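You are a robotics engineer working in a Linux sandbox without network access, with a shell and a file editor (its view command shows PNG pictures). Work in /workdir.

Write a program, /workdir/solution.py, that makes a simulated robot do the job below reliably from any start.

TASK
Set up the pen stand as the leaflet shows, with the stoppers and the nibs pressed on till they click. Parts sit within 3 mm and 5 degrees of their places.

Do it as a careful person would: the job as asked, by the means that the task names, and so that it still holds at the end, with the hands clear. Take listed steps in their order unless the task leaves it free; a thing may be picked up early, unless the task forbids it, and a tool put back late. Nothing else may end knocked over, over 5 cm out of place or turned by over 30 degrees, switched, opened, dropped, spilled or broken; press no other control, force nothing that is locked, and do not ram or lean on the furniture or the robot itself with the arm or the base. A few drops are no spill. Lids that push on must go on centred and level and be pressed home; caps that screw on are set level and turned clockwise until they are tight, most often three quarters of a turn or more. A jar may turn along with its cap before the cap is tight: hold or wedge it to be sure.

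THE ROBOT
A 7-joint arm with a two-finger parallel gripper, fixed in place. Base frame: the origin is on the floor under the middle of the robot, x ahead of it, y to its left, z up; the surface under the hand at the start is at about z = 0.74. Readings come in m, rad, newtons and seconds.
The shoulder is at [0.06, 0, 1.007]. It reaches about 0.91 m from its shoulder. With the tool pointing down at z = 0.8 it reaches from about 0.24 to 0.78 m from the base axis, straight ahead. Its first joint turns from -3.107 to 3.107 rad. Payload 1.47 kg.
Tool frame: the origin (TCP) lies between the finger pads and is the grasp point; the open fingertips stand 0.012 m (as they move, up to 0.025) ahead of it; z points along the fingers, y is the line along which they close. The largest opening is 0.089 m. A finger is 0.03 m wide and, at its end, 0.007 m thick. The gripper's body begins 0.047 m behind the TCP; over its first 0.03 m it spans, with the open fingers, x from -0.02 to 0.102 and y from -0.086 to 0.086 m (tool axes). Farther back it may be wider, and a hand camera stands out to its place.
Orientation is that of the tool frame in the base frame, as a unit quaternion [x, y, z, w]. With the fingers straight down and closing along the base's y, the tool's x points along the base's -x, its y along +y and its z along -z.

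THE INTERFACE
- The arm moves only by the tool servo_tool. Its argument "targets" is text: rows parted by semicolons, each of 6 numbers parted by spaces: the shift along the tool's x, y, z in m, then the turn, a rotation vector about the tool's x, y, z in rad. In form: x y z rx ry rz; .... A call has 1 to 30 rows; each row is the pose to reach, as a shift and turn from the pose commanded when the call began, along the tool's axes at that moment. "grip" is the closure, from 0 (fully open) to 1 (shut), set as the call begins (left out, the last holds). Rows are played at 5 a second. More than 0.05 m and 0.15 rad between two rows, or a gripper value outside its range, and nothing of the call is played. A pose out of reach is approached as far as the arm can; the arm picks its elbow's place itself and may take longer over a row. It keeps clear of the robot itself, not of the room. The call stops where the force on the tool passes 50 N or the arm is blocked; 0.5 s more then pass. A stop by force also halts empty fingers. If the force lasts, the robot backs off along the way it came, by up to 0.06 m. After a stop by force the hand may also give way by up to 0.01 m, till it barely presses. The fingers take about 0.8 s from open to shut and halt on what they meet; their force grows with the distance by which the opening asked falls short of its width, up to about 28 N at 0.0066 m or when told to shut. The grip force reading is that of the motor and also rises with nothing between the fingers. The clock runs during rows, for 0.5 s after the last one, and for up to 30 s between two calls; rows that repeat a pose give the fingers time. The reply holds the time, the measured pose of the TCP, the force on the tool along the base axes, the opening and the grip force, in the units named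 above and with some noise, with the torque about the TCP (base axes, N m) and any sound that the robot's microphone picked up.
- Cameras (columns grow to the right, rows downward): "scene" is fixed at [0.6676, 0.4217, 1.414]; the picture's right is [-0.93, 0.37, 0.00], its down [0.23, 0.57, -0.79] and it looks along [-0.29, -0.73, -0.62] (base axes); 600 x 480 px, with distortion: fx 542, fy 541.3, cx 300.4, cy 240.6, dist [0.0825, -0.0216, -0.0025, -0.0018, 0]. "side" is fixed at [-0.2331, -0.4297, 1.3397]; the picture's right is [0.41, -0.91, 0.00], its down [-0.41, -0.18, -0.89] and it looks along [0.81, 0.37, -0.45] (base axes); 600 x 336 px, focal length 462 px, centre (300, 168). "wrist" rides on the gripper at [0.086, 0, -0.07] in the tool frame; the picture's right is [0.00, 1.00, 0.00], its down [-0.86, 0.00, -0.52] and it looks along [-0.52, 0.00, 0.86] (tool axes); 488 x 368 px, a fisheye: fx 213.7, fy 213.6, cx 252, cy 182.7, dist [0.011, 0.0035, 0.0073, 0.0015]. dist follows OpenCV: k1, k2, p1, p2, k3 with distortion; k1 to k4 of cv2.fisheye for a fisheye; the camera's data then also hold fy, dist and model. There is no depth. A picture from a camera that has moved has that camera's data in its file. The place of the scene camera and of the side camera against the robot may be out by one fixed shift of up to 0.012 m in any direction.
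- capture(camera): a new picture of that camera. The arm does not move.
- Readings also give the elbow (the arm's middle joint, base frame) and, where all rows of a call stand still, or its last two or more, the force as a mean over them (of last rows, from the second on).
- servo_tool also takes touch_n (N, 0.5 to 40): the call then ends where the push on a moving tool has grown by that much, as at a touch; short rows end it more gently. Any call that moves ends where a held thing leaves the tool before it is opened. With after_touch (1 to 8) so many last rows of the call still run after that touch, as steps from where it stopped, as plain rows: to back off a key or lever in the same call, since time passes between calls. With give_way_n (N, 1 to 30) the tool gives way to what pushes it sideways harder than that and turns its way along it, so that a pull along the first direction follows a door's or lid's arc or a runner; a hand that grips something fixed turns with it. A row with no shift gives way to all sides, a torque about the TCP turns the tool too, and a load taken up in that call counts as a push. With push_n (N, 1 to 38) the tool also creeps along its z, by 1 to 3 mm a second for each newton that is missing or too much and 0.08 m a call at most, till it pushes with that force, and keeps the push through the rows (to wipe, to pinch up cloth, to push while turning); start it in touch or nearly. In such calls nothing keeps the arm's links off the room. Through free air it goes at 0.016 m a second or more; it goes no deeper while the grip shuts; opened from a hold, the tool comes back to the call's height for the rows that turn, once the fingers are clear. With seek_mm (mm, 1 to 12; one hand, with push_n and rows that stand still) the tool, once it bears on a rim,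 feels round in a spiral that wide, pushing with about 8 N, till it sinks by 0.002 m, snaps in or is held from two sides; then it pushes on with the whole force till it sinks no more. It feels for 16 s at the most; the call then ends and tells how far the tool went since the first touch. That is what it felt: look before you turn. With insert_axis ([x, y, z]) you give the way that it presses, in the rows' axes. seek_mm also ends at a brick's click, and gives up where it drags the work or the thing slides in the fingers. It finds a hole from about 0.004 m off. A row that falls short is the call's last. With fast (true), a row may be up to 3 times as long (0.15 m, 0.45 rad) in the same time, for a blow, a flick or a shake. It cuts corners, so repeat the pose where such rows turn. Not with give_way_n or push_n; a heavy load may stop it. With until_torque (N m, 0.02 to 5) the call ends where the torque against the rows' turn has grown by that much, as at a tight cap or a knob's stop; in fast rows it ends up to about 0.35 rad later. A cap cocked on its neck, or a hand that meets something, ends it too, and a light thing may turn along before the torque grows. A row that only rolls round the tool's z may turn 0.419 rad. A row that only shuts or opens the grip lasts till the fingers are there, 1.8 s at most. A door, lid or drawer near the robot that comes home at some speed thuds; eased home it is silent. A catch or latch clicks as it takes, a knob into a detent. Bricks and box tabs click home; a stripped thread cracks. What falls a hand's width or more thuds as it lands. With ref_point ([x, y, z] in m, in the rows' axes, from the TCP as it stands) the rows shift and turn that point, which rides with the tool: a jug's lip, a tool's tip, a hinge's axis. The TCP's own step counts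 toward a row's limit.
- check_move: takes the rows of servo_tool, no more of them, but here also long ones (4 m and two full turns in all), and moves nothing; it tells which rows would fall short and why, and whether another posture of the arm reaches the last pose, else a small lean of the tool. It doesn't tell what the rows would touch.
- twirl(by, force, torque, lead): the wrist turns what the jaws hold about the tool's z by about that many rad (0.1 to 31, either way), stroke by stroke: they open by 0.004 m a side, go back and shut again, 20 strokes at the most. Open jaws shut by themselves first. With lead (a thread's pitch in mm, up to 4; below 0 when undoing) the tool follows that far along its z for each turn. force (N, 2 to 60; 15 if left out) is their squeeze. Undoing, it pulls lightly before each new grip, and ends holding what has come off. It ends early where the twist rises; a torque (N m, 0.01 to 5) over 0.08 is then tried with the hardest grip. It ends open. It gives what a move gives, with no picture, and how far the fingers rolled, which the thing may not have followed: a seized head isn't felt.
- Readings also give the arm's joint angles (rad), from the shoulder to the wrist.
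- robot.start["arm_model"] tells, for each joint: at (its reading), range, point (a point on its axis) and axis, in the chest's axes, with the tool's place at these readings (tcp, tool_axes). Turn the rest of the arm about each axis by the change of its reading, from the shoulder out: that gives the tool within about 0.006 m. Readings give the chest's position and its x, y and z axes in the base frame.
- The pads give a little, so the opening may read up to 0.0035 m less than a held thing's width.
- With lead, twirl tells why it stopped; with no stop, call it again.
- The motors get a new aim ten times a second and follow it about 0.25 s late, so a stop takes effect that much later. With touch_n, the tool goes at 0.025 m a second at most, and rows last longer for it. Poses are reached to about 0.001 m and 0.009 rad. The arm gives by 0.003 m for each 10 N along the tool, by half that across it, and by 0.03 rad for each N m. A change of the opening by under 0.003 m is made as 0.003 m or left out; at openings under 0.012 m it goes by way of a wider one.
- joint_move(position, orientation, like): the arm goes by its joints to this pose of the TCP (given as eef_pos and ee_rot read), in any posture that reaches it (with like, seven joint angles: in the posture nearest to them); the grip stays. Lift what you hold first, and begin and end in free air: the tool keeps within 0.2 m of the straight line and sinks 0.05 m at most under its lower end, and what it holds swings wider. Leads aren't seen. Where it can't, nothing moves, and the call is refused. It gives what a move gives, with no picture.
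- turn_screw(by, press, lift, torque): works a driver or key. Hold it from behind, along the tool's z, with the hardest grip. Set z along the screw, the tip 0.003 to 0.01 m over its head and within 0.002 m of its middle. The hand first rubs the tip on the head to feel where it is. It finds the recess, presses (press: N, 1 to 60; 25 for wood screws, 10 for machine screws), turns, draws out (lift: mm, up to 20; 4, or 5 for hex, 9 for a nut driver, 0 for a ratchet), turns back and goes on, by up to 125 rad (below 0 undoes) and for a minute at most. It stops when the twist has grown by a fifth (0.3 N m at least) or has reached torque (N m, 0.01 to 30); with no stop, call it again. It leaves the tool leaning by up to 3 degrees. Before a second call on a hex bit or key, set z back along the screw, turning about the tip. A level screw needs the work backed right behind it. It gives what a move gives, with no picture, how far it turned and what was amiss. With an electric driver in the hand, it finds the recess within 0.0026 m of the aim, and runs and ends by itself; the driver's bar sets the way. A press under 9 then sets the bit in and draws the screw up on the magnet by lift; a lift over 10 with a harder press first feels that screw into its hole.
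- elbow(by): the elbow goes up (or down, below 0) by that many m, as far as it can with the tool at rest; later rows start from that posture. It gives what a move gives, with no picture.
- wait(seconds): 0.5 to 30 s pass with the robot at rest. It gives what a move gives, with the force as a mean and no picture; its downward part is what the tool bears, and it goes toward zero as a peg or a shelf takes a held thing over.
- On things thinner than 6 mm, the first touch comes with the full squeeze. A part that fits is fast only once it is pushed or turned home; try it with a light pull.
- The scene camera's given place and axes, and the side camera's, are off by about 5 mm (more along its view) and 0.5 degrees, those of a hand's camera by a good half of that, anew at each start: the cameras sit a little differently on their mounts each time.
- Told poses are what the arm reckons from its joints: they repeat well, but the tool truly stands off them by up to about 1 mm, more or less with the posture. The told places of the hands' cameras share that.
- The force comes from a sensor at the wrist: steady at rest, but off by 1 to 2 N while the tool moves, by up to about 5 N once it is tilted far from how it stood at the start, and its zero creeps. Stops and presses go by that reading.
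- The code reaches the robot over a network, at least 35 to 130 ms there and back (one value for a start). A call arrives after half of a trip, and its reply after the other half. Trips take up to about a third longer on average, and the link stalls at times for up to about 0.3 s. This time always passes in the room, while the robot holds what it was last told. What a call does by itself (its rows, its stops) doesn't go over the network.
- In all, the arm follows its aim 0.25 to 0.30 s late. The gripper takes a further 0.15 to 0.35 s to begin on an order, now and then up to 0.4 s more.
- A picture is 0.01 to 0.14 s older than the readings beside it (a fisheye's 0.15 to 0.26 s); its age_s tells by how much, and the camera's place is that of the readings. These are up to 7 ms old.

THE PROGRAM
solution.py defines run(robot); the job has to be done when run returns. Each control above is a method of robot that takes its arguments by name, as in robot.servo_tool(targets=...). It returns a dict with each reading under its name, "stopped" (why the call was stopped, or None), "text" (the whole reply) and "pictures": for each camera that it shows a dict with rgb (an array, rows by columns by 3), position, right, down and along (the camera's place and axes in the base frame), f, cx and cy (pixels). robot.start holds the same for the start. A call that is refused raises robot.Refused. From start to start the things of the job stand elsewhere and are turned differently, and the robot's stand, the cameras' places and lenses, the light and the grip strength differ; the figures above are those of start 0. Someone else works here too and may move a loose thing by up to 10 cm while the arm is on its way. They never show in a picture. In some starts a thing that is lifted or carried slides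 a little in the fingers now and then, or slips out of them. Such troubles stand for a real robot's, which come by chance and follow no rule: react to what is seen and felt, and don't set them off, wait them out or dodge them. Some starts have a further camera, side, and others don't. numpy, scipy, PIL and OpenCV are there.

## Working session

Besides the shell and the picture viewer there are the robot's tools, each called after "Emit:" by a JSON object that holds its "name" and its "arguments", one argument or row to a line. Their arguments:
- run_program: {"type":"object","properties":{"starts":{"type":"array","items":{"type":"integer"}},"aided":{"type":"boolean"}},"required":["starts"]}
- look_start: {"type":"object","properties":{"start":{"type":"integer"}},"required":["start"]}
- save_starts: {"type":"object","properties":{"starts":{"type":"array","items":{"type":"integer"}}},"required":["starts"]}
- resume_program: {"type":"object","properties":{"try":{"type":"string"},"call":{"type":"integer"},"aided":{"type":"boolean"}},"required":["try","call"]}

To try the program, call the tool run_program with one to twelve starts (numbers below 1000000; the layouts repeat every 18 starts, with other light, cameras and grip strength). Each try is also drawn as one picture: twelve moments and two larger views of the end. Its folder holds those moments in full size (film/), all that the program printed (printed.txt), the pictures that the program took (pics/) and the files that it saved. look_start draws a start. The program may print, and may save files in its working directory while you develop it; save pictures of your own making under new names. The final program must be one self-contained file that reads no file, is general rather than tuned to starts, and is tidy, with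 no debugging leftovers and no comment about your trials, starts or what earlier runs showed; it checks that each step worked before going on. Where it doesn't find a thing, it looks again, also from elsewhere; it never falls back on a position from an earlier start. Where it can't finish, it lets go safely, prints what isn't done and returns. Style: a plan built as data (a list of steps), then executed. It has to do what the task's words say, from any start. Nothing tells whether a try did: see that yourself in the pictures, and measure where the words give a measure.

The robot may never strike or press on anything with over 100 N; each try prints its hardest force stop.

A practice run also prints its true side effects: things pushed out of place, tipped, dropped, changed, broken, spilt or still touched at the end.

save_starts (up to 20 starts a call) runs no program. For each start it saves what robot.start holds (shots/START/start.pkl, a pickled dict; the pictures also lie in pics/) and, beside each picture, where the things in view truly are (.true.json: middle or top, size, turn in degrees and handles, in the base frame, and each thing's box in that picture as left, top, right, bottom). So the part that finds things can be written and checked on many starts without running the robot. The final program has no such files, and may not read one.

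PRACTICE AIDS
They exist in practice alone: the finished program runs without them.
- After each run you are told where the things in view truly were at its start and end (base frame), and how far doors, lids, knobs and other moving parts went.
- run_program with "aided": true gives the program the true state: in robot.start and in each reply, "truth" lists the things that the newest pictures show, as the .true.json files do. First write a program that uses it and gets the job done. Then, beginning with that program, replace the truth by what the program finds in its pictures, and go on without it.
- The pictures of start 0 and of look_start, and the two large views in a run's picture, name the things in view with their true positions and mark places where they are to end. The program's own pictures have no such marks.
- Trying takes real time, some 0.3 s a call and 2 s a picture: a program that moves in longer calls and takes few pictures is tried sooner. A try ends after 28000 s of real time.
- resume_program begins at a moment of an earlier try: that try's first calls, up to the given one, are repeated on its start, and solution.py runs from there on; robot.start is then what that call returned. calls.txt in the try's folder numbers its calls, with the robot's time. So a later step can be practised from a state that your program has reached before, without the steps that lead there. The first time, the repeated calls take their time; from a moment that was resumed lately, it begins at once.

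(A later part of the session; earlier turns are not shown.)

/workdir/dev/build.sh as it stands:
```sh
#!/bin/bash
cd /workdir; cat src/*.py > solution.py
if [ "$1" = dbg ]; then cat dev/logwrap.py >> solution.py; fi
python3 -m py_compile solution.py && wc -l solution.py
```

```bash
cd /workdir && cat src/50_job.py
```

```text
# ------------------------------------------------------------------- the job

# How each part goes in: the depth from first touch to home and the miss that it forgives (mm),
# the push that counts as a touch, and the most that it is pressed with till it clicks (N).
Fitting = namedtuple('Fitting', 'depth catch touch press')
FITS = {'inkwell': Fitting(14, 1.6, 5, 0), 'stopper': Fitting(7, 1.1, 5, 33), 'black holder': Fitting(34, 2.5, 4, 0),
        'red holder': Fitting(34, 2.5, 4, 0), 'nib': Fitting(8.4, 1.3, 2, 22)}
AWKWARD = 14
LOOKOUTS = [(0.45, 0.1, 1.07), (0.45, -0.15, 1.07), (0.42, 0.33, 1.07), (0.58, 0.1, 1.07)]
ROUNDS = [[(0, -0.06, -2.4), (0, 0.06, -0.8), (0, -0.06, 0.8), (0, 0.06, 2.4)],
          [(-0.1, -0.17, 0), (0.08, -0.15, 1.6), (0.08, 0.15, -1.6), (-0.1, 0.17, 2.7)]]
HONEYCOMB = sorted(((i + j % 2 / 2, 0.87 * j) for i, j in grid(np.arange(-2, 3), np.arange(-2, 3))),
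                   key=lambda q: np.hypot(q[0], 1.1 * q[1]))[:13]


class Worker:
    """Carries out the steps of a plan."""

    def __init__(self, robot, plan):
        self.arm, self.plan = Arm(robot), plan
        self.scene, self.fresh = None, False
        self.part, self.hold, self.lay = None, None, False
        self.pressed, self.refuted = set(), []

    # Moving

    def obstacles(self):
        return self.scene.things if self.scene else []

    def load(self):
        return self.hold.pose(self.part.solids[0].skin(5 * MM)) if self.part else None

    def check_grip(self):
        if self.part and abs(self.arm.gap - self.hold.width) > max(4 * MM, 0.25 * self.hold.width):
            kind, self.part, self.fresh = self.part.kind, None, False
            raise Trouble(f'the {kind} is no longer between the fingers')

    def follow(self, poses, **options):
        """Move; a touch that was asked for ends the move and gives True, any other stop is trouble."""
        arrived = self.arm.follow(poses, **options)
        self.check_grip()
        if not arrived and not ('touch_n' in options and self.arm.touched):
            raise Trouble(f'the arm stopped: {self.arm.stopped}')
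        return not arrived

    def move(self, pose, step=0.012, **options):
        return self.follow(slide(self.arm.tool, pose, step), **options)

    def settle(self, pose):
        for _ in range(3):
            self.move(pose)
            if norm((self.arm.tool.p - pose.p)[:2]) < 0.45 * MM:
                break

    def travel(self, pose):
        if self.arm.twisted:
            self.arm.untwist()
        self.follow(route(self.arm.tool, pose, self.arm.gap, self.obstacles(), self.load()))
        self.arm.raise_elbow()

    def rise(self, by=LIFT):
        """Straight up, as far as the arm reaches."""
        poses = slide(self.arm.tool, self.arm.tool.shifted(by * Z), 0.01)
        self.follow([pose for pose, slack in zip(poses, slack_of(poses)) if slack > -6 * MM] or poses[:1])

    # Looking

    def look_from(self, place, roll):
        for rise, inward in grid((0, 0.03, 0.07, 0.12), (0, 0.05, 0.1)):
            p = np.array(place) + rise * Z - inward * unit([*place[:2], 0])
            pose = Pose(p, tool_axes(p, -Z, np.array(roll)))
            if slack_of([pose])[0] > 0 and clearance([pose], [self.arm.gap], self.obstacles(), self.load())[0] > 0.018:
                self.travel(pose)
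                return [self.arm.look()]
        return []

    def survey(self, attempt):
        """Look at the table from several sides, and from more while anything is missing; no two attempts look alike."""
        views, board = [], None
        for place in LOOKOUTS:
            views += self.look_from(place, -2.7)
            self.arm.camera.balance(views)
            board = find_board(views)
            if board:
                break
        if not board:
            raise Trouble('the board is not in sight')
        if not self.part:
            self.arm.open_to(FULL_GAP)
        middle = board.pose.p + turn(2.4 * attempt * Z) @ (min(0.012 * attempt, 0.04) * X)
        for stations in ROUNDS:
            for x, y, roll in stations:
                views += self.look_from((middle[0] + x, middle[1] + y, 0.965), roll)
            try:
                self.scene = Scene(self.plan, views, self.part and self.part.kind, self.refuted)
                self.fresh = True
                if self.scene.complete:
                    break
            except Trouble:
                if stations is ROUNDS[-1]:
                    raise

    def check_surroundings(self, view):
        """Anything that is plainly not where it was calls for a new survey."""
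        for thing in self.scene.things:
            if thing.kind in ('base', 'inkwell', 'stopper', 'red holder'):
                suits, contrast, _, pixels = colour_check(thing, [view], self.scene.things + [self.part] * bool(self.part))
                if pixels > 250 and suits < 0.5 and contrast < 0.1:
                    raise Trouble(f'the {thing.kind} is not where it was')

    def inspect_hold(self):
        """See how the part sits between the fingers now, unless it is too small for that; returns the picture."""
        view, tool = self.arm.look(), self.arm.tool
        self.part.pose = tool @ self.hold.pose
        pads = tool.shifted(tool.axis * (tip_of(self.arm.gap) - 7 * MM))
        swings = self.lay and self.part.kind == 'inkwell'
        if self.part.kind != 'nib' and follow_slide(self.part, view, self.scene.things, pads, swings):
            self.hold = self.hold._replace(pose=tool.inverse() @ self.part.pose)
        self.part.pose = tool @ self.hold.pose
        return view

    def inspect_carrier(self, step, views):
        """Fit the base, and then, from its place on the base, the thing that the held part goes on."""
        base, carrier = self.scene.placed['base'], self.scene.placed[step.on]
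        others, before = self.scene.things + [self.part], base.pose
        sure = refit(base, views, others, ([3 * MM, 3 * MM, 1e-5, 1e-4, 1e-4, 0.01], np.eye(3)), (), SHORT_REACHES)
        if sure < 0.45:
            base.pose = before
        if carrier is not base:
            carrier.pose = self.scene.seat(next(s for s in self.plan if s.name == step.on))
            sure = confirm(carrier, views, others, seated=True)
        if sure < SURE:
            raise Trouble(f'the {step.on} is not where it was')

    # Handling

    def take(self, part, transfer, lift=True):
        """Grip a part. Gives False, with nothing done, if the close look shows that it needs another grip."""
        hold = transfer.hold
        self.arm.open_to(opening_at(transfer.pick, hold.width, self.scene.without(part))[1])
        self.travel(transfer.pick.shifted(LIFT * Z))
        view = self.arm.look()
        before, middle, seated = part.pose, part.middle, part in self.scene.placed.values()
        if confirm(part, [view], self.scene.things, seated) < SURE:
            part.pose = before
            self.refuted.append(part.middle)
            raise Trouble(f'the {part.kind} is not where it was')
        self.check_surroundings(view)
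        if angle(before.axis, part.pose.axis) > 25 * DEG:
            return False
        swing = between(before.axis, part.pose.axis) * (not part.standing)
        picks = [Pose(part.middle, turn(share * swing)) @ transfer.pick.shifted(-middle) for share in (1, 0.6, 0.3, 0)]
        pick = picks[np.argmax(np.minimum(slack_of(picks), 0))]
        self.settle(pick.shifted(25 * MM * Z))
        if self.move(pick, step=0.005, touch_n=4) and self.arm.tool.p[2] > pick.p[2] + 2.5 * MM:
            raise Trouble(f'the fingers met something over the {part.kind}')
        self.arm.open_to(0)
        pose = self.arm.tool.inverse() @ part.pose
        middle = pose(hold.pose.local((tip_of(hold.width) - 7 * MM) * Z)[2] * Z)
        squared = hold.pose.axis if abs(hold.pose.axis[1]) > 0.5 else pose.axis * (1, 0, 1)
        level = Pose(middle * (1, 0, 1), turn(between(pose.axis, squared))) @ Pose(-middle)
        self.part, self.hold, self.lay = part, hold._replace(pose=level @ pose), not part.standing
        self.arm.sounds.clear()
        self.check_grip()
        if lift:
            self.scene.things.remove(part)
            self.rise()
            self.inspect_hold()
        return True

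    def aim(self, goal, near):
        """The tool pose, about as `near`, that puts the held part at the goal; the part's spin is left free."""
        axis = (near @ self.hold.pose).axis
        R = turn(between(axis, goal.axis)) @ near.R
        return Pose(goal.p - R @ self.hold.pose.p, R)

    def release(self):
        """Open, withdraw, and return the part that was held."""
        part, self.part = self.part, None
        part.pose = self.arm.tool @ self.hold.pose
        self.arm.open_to(opening_at(self.arm.tool, self.hold.width, self.scene.without(part))[1])
        self.rise()
        return part

    def set_down(self, goal, near):
        self.travel(self.aim(goal, near).shifted(LIFT * Z))
        self.check_surroundings(self.inspect_hold())
        place = self.aim(goal, near)
        self.move(place.shifted(22 * MM * Z))
        self.lower(place, 3)
        part = self.release()
        part.pose = Pose([*part.pose.p[:2], goal.p[2]], turn(between(part.pose.axis, goal.axis)) @ part.pose.R)
        sure = confirm(part, [self.arm.look()], self.scene.things)
        self.scene.things.append(part)
        if sure < SURE:
            raise Trouble(f'the {part.kind} did not stay as it was put down')

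    def put_away(self):
        """Put the held part down on a free place, as nearly upright as the hold allows."""
        for tilt in resting_tilts(self.part.kind, 180):
            for _, goal in free_places(self.scene, self.part, tilt):
                leg = Leg(goal, self.hold, self.scene.things)
                _, k = cheapest([leg])
                if k is not None:
                    return self.set_down(goal, leg.tool(k))
        raise Trouble(f'there is no place to put the {self.part.kind} down')

    def lower(self, home, touch):
        """Go down towards a pose till something is touched; returns how far above it that is."""
        self.move(home.shifted(-6 * MM * Z), step=0.003, touch_n=touch)
        return self.arm.tool.p[2] - home.p[2]

    def line_up(self, step, near):
        """Bring the held part over its place, looking on the way down; returns the tool's pose for its home."""
        fitting = FITS[step.kind]
        self.travel(self.aim(self.scene.seat(step), near).shifted(max(LIFT, (fitting.depth + 22) * MM) * Z))
        view = self.inspect_hold()
        self.inspect_carrier(step, [view])
        self.check_surroundings(view)
        self.move(self.aim(self.scene.seat(step), near).shifted((fitting.depth + 12) * MM * Z), 0.005, touch_n=fitting.touch)
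        self.inspect_carrier(step, [view, self.inspect_hold()])
        return self.aim(self.scene.seat(step), near)

    def insert(self, step, home):
        """Lower the held part into its place, feeling round for it where it lands on the rim.

        The part may hang lower in the fingers than is known, so the highest touch is taken as the rim.
        """
        fitting = FITS[step.kind]
        sideways = unit(np.cross(home.R[:, 1], Z))
        rim, hover, touches = fitting.depth * MM, self.arm.tool.p[2] - home.p[2], []
        for along, across in HONEYCOMB:
            aim = home.shifted(1.4 * fitting.catch * MM * (along * sideways + across * np.cross(Z, sideways)))
            self.settle(aim.shifted(hover * Z))
            touches.append((self.lower(aim, fitting.touch), aim))
            rim, (height, deepest) = max(rim, touches[-1][0]), min(touches, key=lambda touch: touch[0])
            if height < rim - 3 * MM and deepest is aim:
                break
            hover = rim + min(fitting.depth + 2, 10) * MM
            self.move(Pose([*self.arm.tool.p[:2], home.p[2] + hover], home.R))
            if height < rim - 3 * MM:
                self.settle(deepest.shifted(hover * Z))
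                if self.lower(deepest, fitting.touch) < rim - 3 * MM:
                    break
        else:
            raise Trouble(f'the {step.kind} does not go into its place')
        for _ in range(2):
            if self.arm.tool.p[2] - home.p[2] > 3 * MM and not fitting.press:
                self.lower(Pose([*self.arm.tool.p[:2], home.p[2]], home.R), fitting.touch + 2)

    def press(self, step):
        """Press the held part straight down, a little harder each time, till it clicks, and ease off.

        Says whether it clicked or bore the whole push.
        """
        start, idle = self.arm.tool, self.arm.force[2]

        def nudge(down):
            self.move(Pose([*start.p[:2], self.arm.tool.p[2] - down], start.R))
            return self.arm.force[2] - idle

        push = nudge(3 * MM)
        for _ in range(22):
            if self.arm.heard_click or push > FITS[step.kind].press or start.p[2] - self.arm.tool.p[2] > 7 * MM:
                break
            push = nudge(2 * MM)
        home = self.arm.heard_click or push > FITS[step.kind].press
        for _ in range(6):
            if push > 3:
                push = nudge(-min(0.4 * push, 5) * MM)
        return home

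    # Steps

    def done(self, step):
        return step.name in self.scene.placed and (step.name in self.pressed or not FITS[step.kind].press)

    def choose(self, step):
        """A loose part for the step and what to do with it: into its place if it can go there, else nearer to upright."""
        seat = self.scene.seat(step)
        parts = sorted(self.scene.loose(step.kind), key=lambda part: (round(part.pose.tilt, 0), norm(part.pose.p - seat.p)))
        awkward = []
        for part in parts:
            things = self.scene.without(part)
            upright = part.pose.tilt < 30 * DEG
            grips = (GRIPS if upright else STEADY_GRIPS).get(step.kind)
            if grips:
                transfer = plan_transfer(part, grips, [(0, seat)], things, keep_facing=upright and step.kind == 'nib')
                if transfer:
                    return part, transfer, True
            for tilt in resting_tilts(part.kind, part.pose.tilt / DEG + 15):
                transfer = plan_transfer(part, GRIPS[step.kind], free_places(self.scene, part, tilt), things)
                if transfer and transfer.cost < AWKWARD:
                    return part, transfer, False
                awkward += [(part, transfer, False)] if transfer else []
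        if awkward:
            return awkward[0]
        raise Trouble(f'no {step.kind} can be reached' if parts else f'no {step.kind} is in sight')

    def seat_held(self, step, near):
        self.pressed.discard(step.name)
        self.insert(step, self.line_up(step, near))
        if FITS[step.kind].press and self.arm.tool.tilt > 140 * DEG:
            self.press(step)
        if self.arm.heard_click:
            self.pressed.add(step.name)
        elif FITS[step.kind].press:
            if norm(((self.arm.tool @ self.hold.pose).p - self.scene.seat(step).p)[:2]) > 4.5 * MM:
                raise Trouble(f'the {step.kind} has come down beside its place')
        self.check_seated(step, self.release())

    def check_seated(self, step, part):
        seat = self.scene.seat(step)
        part.pose = Pose(seat.p, turn(between(part.pose.axis, seat.axis)) @ part.pose.R)
        self.scene.placed.pop(step.name, None)
        self.scene.things = self.scene.without(part)
        if confirm(part, [self.arm.look()], self.scene.things, seated=True) < SURE or not self.scene.is_home(part, step):
            raise Trouble(f'the {step.name} is not seen in its place')
        self.scene.place(part, step)

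    def advance(self, step):
        """Do the next thing that the step needs."""
        if self.part:
            leg = Leg(self.scene.seat(step), self.hold, self.scene.things)
            facing = np.where(np.arange(len(SPINS)) == 0, 0, 5 * (step.kind == 'nib'))
            _, k = cheapest([leg], facing)
            if k is None or self.part.kind != step.kind or step.name in self.scene.placed:
                return self.put_away()
            return self.seat_held(step, leg.tool(k))
        if step.name in self.scene.placed:
            part = self.scene.placed[step.name]
            transfer = plan_press(part, self.scene.without(part))
            if not transfer:
                raise Trouble(f'the {step.name} cannot be reached')
            self.take(part, transfer, lift=False)
            if self.press(step):
                self.pressed.add(step.name)
            return self.check_seated(step, self.release())
        part, transfer, to_seat = self.choose(step)
        if self.take(part, transfer) and not to_seat:
            self.set_down(transfer.goal, transfer.place)

    def recover(self):
        """After trouble: open an empty hand a little and lift the hand clear."""
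        self.fresh = False
        try:
            if not self.part and self.arm.gap < 20 * MM:
                self.arm.open_to(20 * MM)
            self.rise()
        except Trouble as trouble:
            print(f'While backing off: {trouble}')

    def work(self):
        """Go through the plan in its order, and look it over at the end; returns the steps that are not done."""
        tries, troubles, looked_over = Counter(), Counter(), False
        while troubles[None] < MOST_TROUBLES:
            step = None
            try:
                if not self.fresh:
                    self.survey(troubles.total())
                    looked_over = True
                step = next((s for s in self.plan if s.on in self.scene.placed and not self.done(s)
                             and tries[s] < MOST_TRIES and troubles[s] < MOST_TROUBLES), None)
                if step:
                    tries[step] += 1
                    looked_over = False
                    self.advance(step)
                elif self.part:
                    self.put_away()
                elif looked_over:
                    break
                else:
                    self.fresh = False
            except (Trouble, self.arm.robot.Refused) as trouble:
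                print(f'Looking again: {trouble}')
                troubles[step] += 1
                self.recover()
        return [step for step in self.plan if not (self.scene and self.done(step))]

    def finish(self):
        """Leave nothing in the hand and the hand clear of the work."""
        try:
            if self.part:
                self.put_away()
            self.look_from(LOOKOUTS[0], -2.7)
        except (Trouble, self.arm.robot.Refused) as trouble:
            print(f'While withdrawing: {trouble}')


def resting_tilts(kind, most):
    """The tilts, up to `most`, at which a part can be put down."""
    return [tilt for tilt in REST_TILTS[kind] if tilt < min(most, 150)]


# A step puts a part of a kind on the base or on an earlier step's part, at a place (mm) in that one's frame.
Step = namedtuple('Step', 'name kind on at')
MOST_TRIES, MOST_TROUBLES = 14, 5
PLAN = [
    Step('left inkwell', 'inkwell', 'base', (*WELLS[0], 10)),
    Step('right inkwell', 'inkwell', 'base', (*WELLS[1], 10)),
    Step('left stopper', 'stopper', 'left inkwell', (0, 0, 26)),
    Step('right stopper', 'stopper', 'right inkwell', (0, 0, 26)),
    Step('black holder', 'black holder', 'base', (*SOCKETS[0], 24)),
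    Step('red holder', 'red holder', 'base', (*SOCKETS[1], 24)),
    Step('left nib', 'nib', 'black holder', (0, 0, 120.6)),
    Step('right nib', 'nib', 'red holder', (0, 0, 120.6)),
]


def run(robot):
    worker = Worker(robot, PLAN)
    undone = worker.work()
    worker.finish()
    print('Not done: ' + ', '.join(step.name for step in undone) if undone else 'The pen stand is set up.')
```

```bash
cd /workdir && sed -i "s/^DROPS = .*/DROPS = []/" dev/logwrap.py && dev/build.sh dbg && cat dev/tr.sh dev/around.sh dev/show.sh
```

```text
1904 solution.py
#!/bin/bash
# compact trace
grep -vE '^ *(colour|hold|> (check_surr|inspect_|release|seat_held|advance))|capture' runs/$1/trace.txt | cut -c1-${2:-150}
#!/bin/bash
# lines before the k-th trouble
dev/tr.sh $1 ${4:-150} > /tmp/tr.txt; n=$(grep -n '^> recover' /tmp/tr.txt | sed -n "${2}p" | cut -d: -f1); sed -n "$((n>$3?n-$3:1)),${n}p" /tmp/tr.txt | grep -vE '^  +! '
#!/bin/bash
# compact trace after an injected drop: RUN kind lines
awk "/$2/{f=1} f" runs/$1/trace.txt | grep -v "capture\|confirm 0... e\|colour\|^ *#.* r[0-9]*  (\|^ \(board\|base\|block\|leaflet\|inkwell\|stopper\|mount\)\|check_surr\|inspect_\|> advance\|> choose\|^  *! \|grip=0 \|grip=0.775\|= True\|> recover\|elbow\|^ *refit.*base" | sed -E 's/ j\([^)]*\)//; s/stopped in row.*by as much.*/touch/; s/ cpu[0-9]+//; s/^ *= .*T\(cost/ T(/; s/> take.*/> take/; s/(black|red) holder@/H/g; s/nib@/N/g' | cut -c1-125 | head -$3
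```

Emit:
{"name": "run_program", "arguments": {
  "starts": [111,128,135,138,140,141],
  "aided": true
}}

```text
start 111: the program ran to its end; ended at 362 s after 220 calls; force stops 0; side effects: none; picture: runs/024_start111/film.png
truly, at the start (base frame, m): slate stand base middle [0.535, 0.233, 0.779], turned 7.0 degrees; china inkwell middle [0.382, 0.254, 0.766], turned -73.0 degrees; black pen holder middle [0.55, 0.141, 0.82], turned 100.0 degrees; china inkwell middle [0.483, 0.408, 0.766], turned -45.0 degrees; red pen holder middle [0.599, 0.15, 0.82], turned 100.0 degrees; brass stopper middle [0.395, 0.186, 0.764], turned -90.0 degrees; gilt nib middle [0.452, 0.124, 0.799], turned -80.0 degrees; brass stopper middle [0.426, 0.328, 0.764], turned -28.0 degrees; gilt nib middle [0.501, 0.133, 0.799], turned -80.0 degrees; nib block middle [0.525, 0.137, 0.768], turned -80.0 degrees; brown desk board middle [0.496, 0.279, 0.745], turned -80.0 degrees; clear pane middle [0.505, -0.395, 0.777], turned -90.0 degrees
truly, at the end (base frame, m): slate stand base middle [0.535, 0.233, 0.779], turned 7.0 degrees; china inkwell middle [0.506, 0.213, 0.776], turned -86.0 degrees; black pen holder middle [0.467, 0.254, 0.838], turned 117.0 degrees; china inkwell middle [0.566, 0.221, 0.776], turned -86.0 degrees; red pen holder middle [0.594, 0.271, 0.838], turned 111.0 degrees; brass stopper middle [0.506, 0.213, 0.8], turned -91.0 degrees; gilt nib middle [0.594, 0.271, 0.913], turned 7.0 degrees; brass stopper middle [0.566, 0.221, 0.8], turned -51.0 degrees; gilt nib middle [0.467, 0.254, 0.913], turned 7.0 degrees; nib block middle [0.525, 0.137, 0.768], turned -80.0 degrees; brown desk board middle [0.496, 0.279, 0.745], turned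 -80.0 degrees; leaflet middle [0.819, 0.191, 0.873], turned -94.0 degrees
The pen stand is set up.

start 128: the program ran to its end; ended at 504 s after 296 calls; force stops 0; side effects: none; picture: runs/024_start128/film.png
truly, at the start (base frame, m): slate stand base middle [0.636, 0.315, 0.779], turned -89.0 degrees; china inkwell middle [0.773, 0.442, 0.76], turned 85.0 degrees; black pen holder middle [0.634, 0.17, 0.82], turned 91.0 degrees; china inkwell middle [0.641, 0.463, 0.766], turned 80.0 degrees; red pen holder middle [0.684, 0.171, 0.82], turned 91.0 degrees; brass stopper middle [0.475, 0.279, 0.764], turned 149.0 degrees; gilt nib middle [0.534, 0.168, 0.799], turned -89.0 degrees; brass stopper middle [0.531, 0.334, 0.764], turned 121.0 degrees; gilt nib middle [0.584, 0.169, 0.799], turned -89.0 degrees; nib block middle [0.609, 0.17, 0.768], turned -89.0 degrees
truly, at the end (base frame, m): slate stand base middle [0.636, 0.315, 0.779], turned -89.0 degrees; china inkwell middle [0.62, 0.284, 0.776], turned -135.0 degrees; black pen holder middle [0.664, 0.379, 0.838], turned -101.0 degrees; china inkwell middle [0.619, 0.344, 0.776], turned 71.0 degrees; red pen holder middle [0.667, 0.252, 0.838], turned 96.0 degrees; brass stopper middle [0.62, 0.284, 0.8], turned 136.0 degrees; gilt nib middle [0.667, 0.252, 0.913], turned -88.0 degrees; brass stopper middle [0.619, 0.344, 0.8], turned 115.0 degrees; gilt nib middle [0.664, 0.379, 0.913], turned -90.0 degrees; nib block middle [0.608, 0.17, 0.768], turned -89.0 degrees; brown desk board middle [0.601, 0.314, 0.745], turned -89.0 degrees
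Looking again: the inkwell did not stay as it was put down
The pen stand is set up.

start 135: the program ran to its end; ended at 399 s after 240 calls; force stops 0; side effects: none; picture: runs/024_start135/film.png
truly, at the start (base frame, m): slate stand base middle [0.652, 0.112, 0.779], turned -179.0 degrees; china inkwell middle [0.446, 0.227, 0.76], turned 105.0 degrees; black pen holder middle [0.653, 0.002, 0.82], turned 92.0 degrees; china inkwell middle [0.598, 0.316, 0.766], turned 18.0 degrees; red pen holder middle [0.703, 0.004, 0.82], turned 92.0 degrees; brass stopper middle [0.502, 0.142, 0.764], turned -51.0 degrees; gilt nib middle [0.553, 0.0, 0.799], turned -88.0 degrees; brass stopper middle [0.621, 0.235, 0.764], turned 27.0 degrees; gilt nib middle [0.603, 0.001, 0.799], turned -88.0 degrees; nib block middle [0.628, 0.002, 0.768], turned -88.0 degrees; brown desk board middle [0.618, 0.147, 0.745], turned -88.0 degrees
truly, at the end (base frame, m): slate stand base middle [0.652, 0.111, 0.779], turned -179.0 degrees; china inkwell middle [0.622, 0.127, 0.776], turned -158.0 degrees; black pen holder middle [0.717, 0.082, 0.838], turned 95.0 degrees; china inkwell middle [0.682, 0.128, 0.776], turned -1.0 degrees; red pen holder middle [0.588, 0.08, 0.838], turned 101.0 degrees; brass stopper middle [0.622, 0.127, 0.8], turned -62.0 degrees; gilt nib middle [0.588, 0.08, 0.913], turned -178.0 degrees; brass stopper middle [0.682, 0.128, 0.8], turned 13.0 degrees; gilt nib middle [0.717, 0.082, 0.913], turned -177.0 degrees; nib block middle [0.627, 0.002, 0.768], turned -88.0 degrees; brown desk board middle [0.618, 0.146, 0.745], turned -88.0 degrees
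The pen stand is set up.

start 138: the program ran to its end; ended at 435 s after 260 calls; force stops 0; side effects: none; picture: runs/024_start138/film.png
truly, at the start (base frame, m): slate stand base middle [0.639, 0.213, 0.779], turned -100.0 degrees; china inkwell middle [0.641, 0.377, 0.766], turned -96.0 degrees; black pen holder middle [0.609, 0.071, 0.82], turned 80.0 degrees; china inkwell middle [0.744, 0.342, 0.766], turned 174.0 degrees; red pen holder middle [0.658, 0.062, 0.82], turned 80.0 degrees; brass stopper middle [0.459, 0.376, 0.752], turned -75.0 degrees; gilt nib middle [0.51, 0.088, 0.799], turned -100.0 degrees; brass stopper middle [0.511, 0.163, 0.764], turned 104.0 degrees; gilt nib middle [0.559, 0.079, 0.799], turned -100.0 degrees; nib block middle [0.584, 0.075, 0.768], turned -100.0 degrees; brown desk board middle [0.604, 0.219, 0.745], turned -100.0 degrees
truly, at the end (base frame, m): slate stand base middle [0.639, 0.213, 0.779], turned -100.0 degrees; china inkwell middle [0.628, 0.244, 0.776], turned -107.0 degrees; black pen holder middle [0.679, 0.27, 0.838], turned 100.0 degrees; china inkwell middle [0.617, 0.187, 0.776], turned -156.0 degrees; red pen holder middle [0.657, 0.144, 0.838], turned 90.0 degrees; brass stopper middle [0.617, 0.187, 0.8], turned -117.0 degrees; gilt nib middle [0.657, 0.144, 0.913], turned -99.0 degrees; brass stopper middle [0.628, 0.244, 0.8], turned 104.0 degrees; gilt nib middle [0.679, 0.27, 0.913], turned -100.0 degrees; nib block middle [0.584, 0.075, 0.768], turned -100.0 degrees; brown desk board middle [0.604, 0.219, 0.745], turned -100.0 degrees
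The pen stand is set up.

start 140: the program ran to its end; ended at 451 s after 268 calls; force stops 0; side effects: none; picture: runs/024_start140/film.png
truly, at the start (base frame, m): slate stand base middle [0.598, 0.158, 0.779], turned -90.0 degrees; china inkwell middle [0.724, 0.257, 0.76], turned -52.0 degrees; black pen holder middle [0.592, 0.013, 0.82], turned 90.0 degrees; china inkwell middle [0.389, 0.157, 0.76], turned -104.0 degrees; red pen holder middle [0.642, 0.013, 0.82], turned 90.0 degrees; brass stopper middle [0.496, 0.313, 0.764], turned 72.0 degrees; gilt nib middle [0.492, 0.014, 0.799], turned -90.0 degrees; brass stopper middle [0.494, 0.106, 0.764], turned -149.0 degrees; gilt nib middle [0.542, 0.013, 0.799], turned -90.0 degrees; brown desk board middle [0.563, 0.158, 0.745], turned -90.0 degrees
truly, at the end (base frame, m): slate stand base middle [0.598, 0.158, 0.779], turned -90.0 degrees; china inkwell middle [0.581, 0.128, 0.776], turned 80.0 degrees; black pen holder middle [0.628, 0.221, 0.838], turned 96.0 degrees; china inkwell middle [0.582, 0.188, 0.776], turned 104.0 degrees; red pen holder middle [0.627, 0.094, 0.838], turned 99.0 degrees; brass stopper middle [0.581, 0.128, 0.8], turned 58.0 degrees; gilt nib middle [0.627, 0.094, 0.913], turned -90.0 degrees; brass stopper middle [0.582, 0.188, 0.8], turned -145.0 degrees; gilt nib middle [0.628, 0.221, 0.913], turned -91.0 degrees; nib block middle [0.567, 0.013, 0.768], turned -90.0 degrees; brown desk board middle [0.563, 0.158, 0.745], turned -90.0 degrees
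The pen stand is set up.

start 141: the program ran to its end; ended at 406 s after 245 calls; force stops 0; side effects: none; picture: runs/024_start141/film.png
truly, at the start (base frame, m): slate stand base middle [0.595, 0.221, 0.779], turned -93.0 degrees; china inkwell middle [0.386, 0.202, 0.761], turned -93.0 degrees; black pen holder middle [0.582, 0.077, 0.82], turned 87.0 degrees; china inkwell middle [0.689, 0.345, 0.766], turned 121.0 degrees; red pen holder middle [0.632, 0.074, 0.82], turned 87.0 degrees; brass stopper middle [0.457, 0.34, 0.764], turned -177.0 degrees; gilt nib middle [0.482, 0.082, 0.799], turned -93.0 degrees; brass stopper middle [0.495, 0.244, 0.764], turned -29.0 degrees; gilt nib middle [0.532, 0.079, 0.799], turned -93.0 degrees; nib block middle [0.557, 0.078, 0.768], turned -93.0 degrees
truly, at the end (base frame, m): slate stand base middle [0.595, 0.221, 0.779], turned -93.0 degrees; china inkwell middle [0.577, 0.192, 0.776], turned -175.0 degrees; black pen holder middle [0.629, 0.283, 0.838], turned 107.0 degrees; china inkwell middle [0.58, 0.251, 0.776], turned 118.0 degrees; red pen holder middle [0.622, 0.156, 0.838], turned 97.0 degrees; brass stopper middle [0.577, 0.192, 0.8], turned 160.0 degrees; gilt nib middle [0.622, 0.156, 0.913], turned -94.0 degrees; brass stopper middle [0.58, 0.251, 0.8], turned -30.0 degrees; gilt nib middle [0.629, 0.283, 0.913], turned -93.0 degrees; nib block middle [0.557, 0.078, 0.768], turned -93.0 degrees; brown desk board middle [0.56, 0.223, 0.745], turned -93.0 degrees
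The pen stand is set up.
```

```bash
cd /workdir; grep -l "pane" shots/*/pics/*.true.json shots/*/*.true.json 2>/dev/null | head -20
```

```text
shots/0/pics/000_scene.true.json
shots/0/pics/000_side.true.json
shots/0/pics/000_wrist.true.json
shots/111/pics/000_scene.true.json
shots/111/pics/000_side.true.json
shots/111/pics/000_wrist.true.json
shots/122/pics/000_scene.true.json
shots/122/pics/000_side.true.json
shots/122/pics/000_wrist.true.json
shots/124/pics/000_scene.true.json
shots/124/pics/000_side.true.json
shots/124/pics/000_wrist.true.json
shots/131/pics/000_scene.true.json
shots/131/pics/000_side.true.json
shots/131/pics/000_wrist.true.json
shots/136/pics/000_scene.true.json
shots/136/pics/000_side.true.json
shots/136/pics/000_wrist.true.json
shots/6/pics/000_scene.true.json
shots/6/pics/000_side.true.json
```

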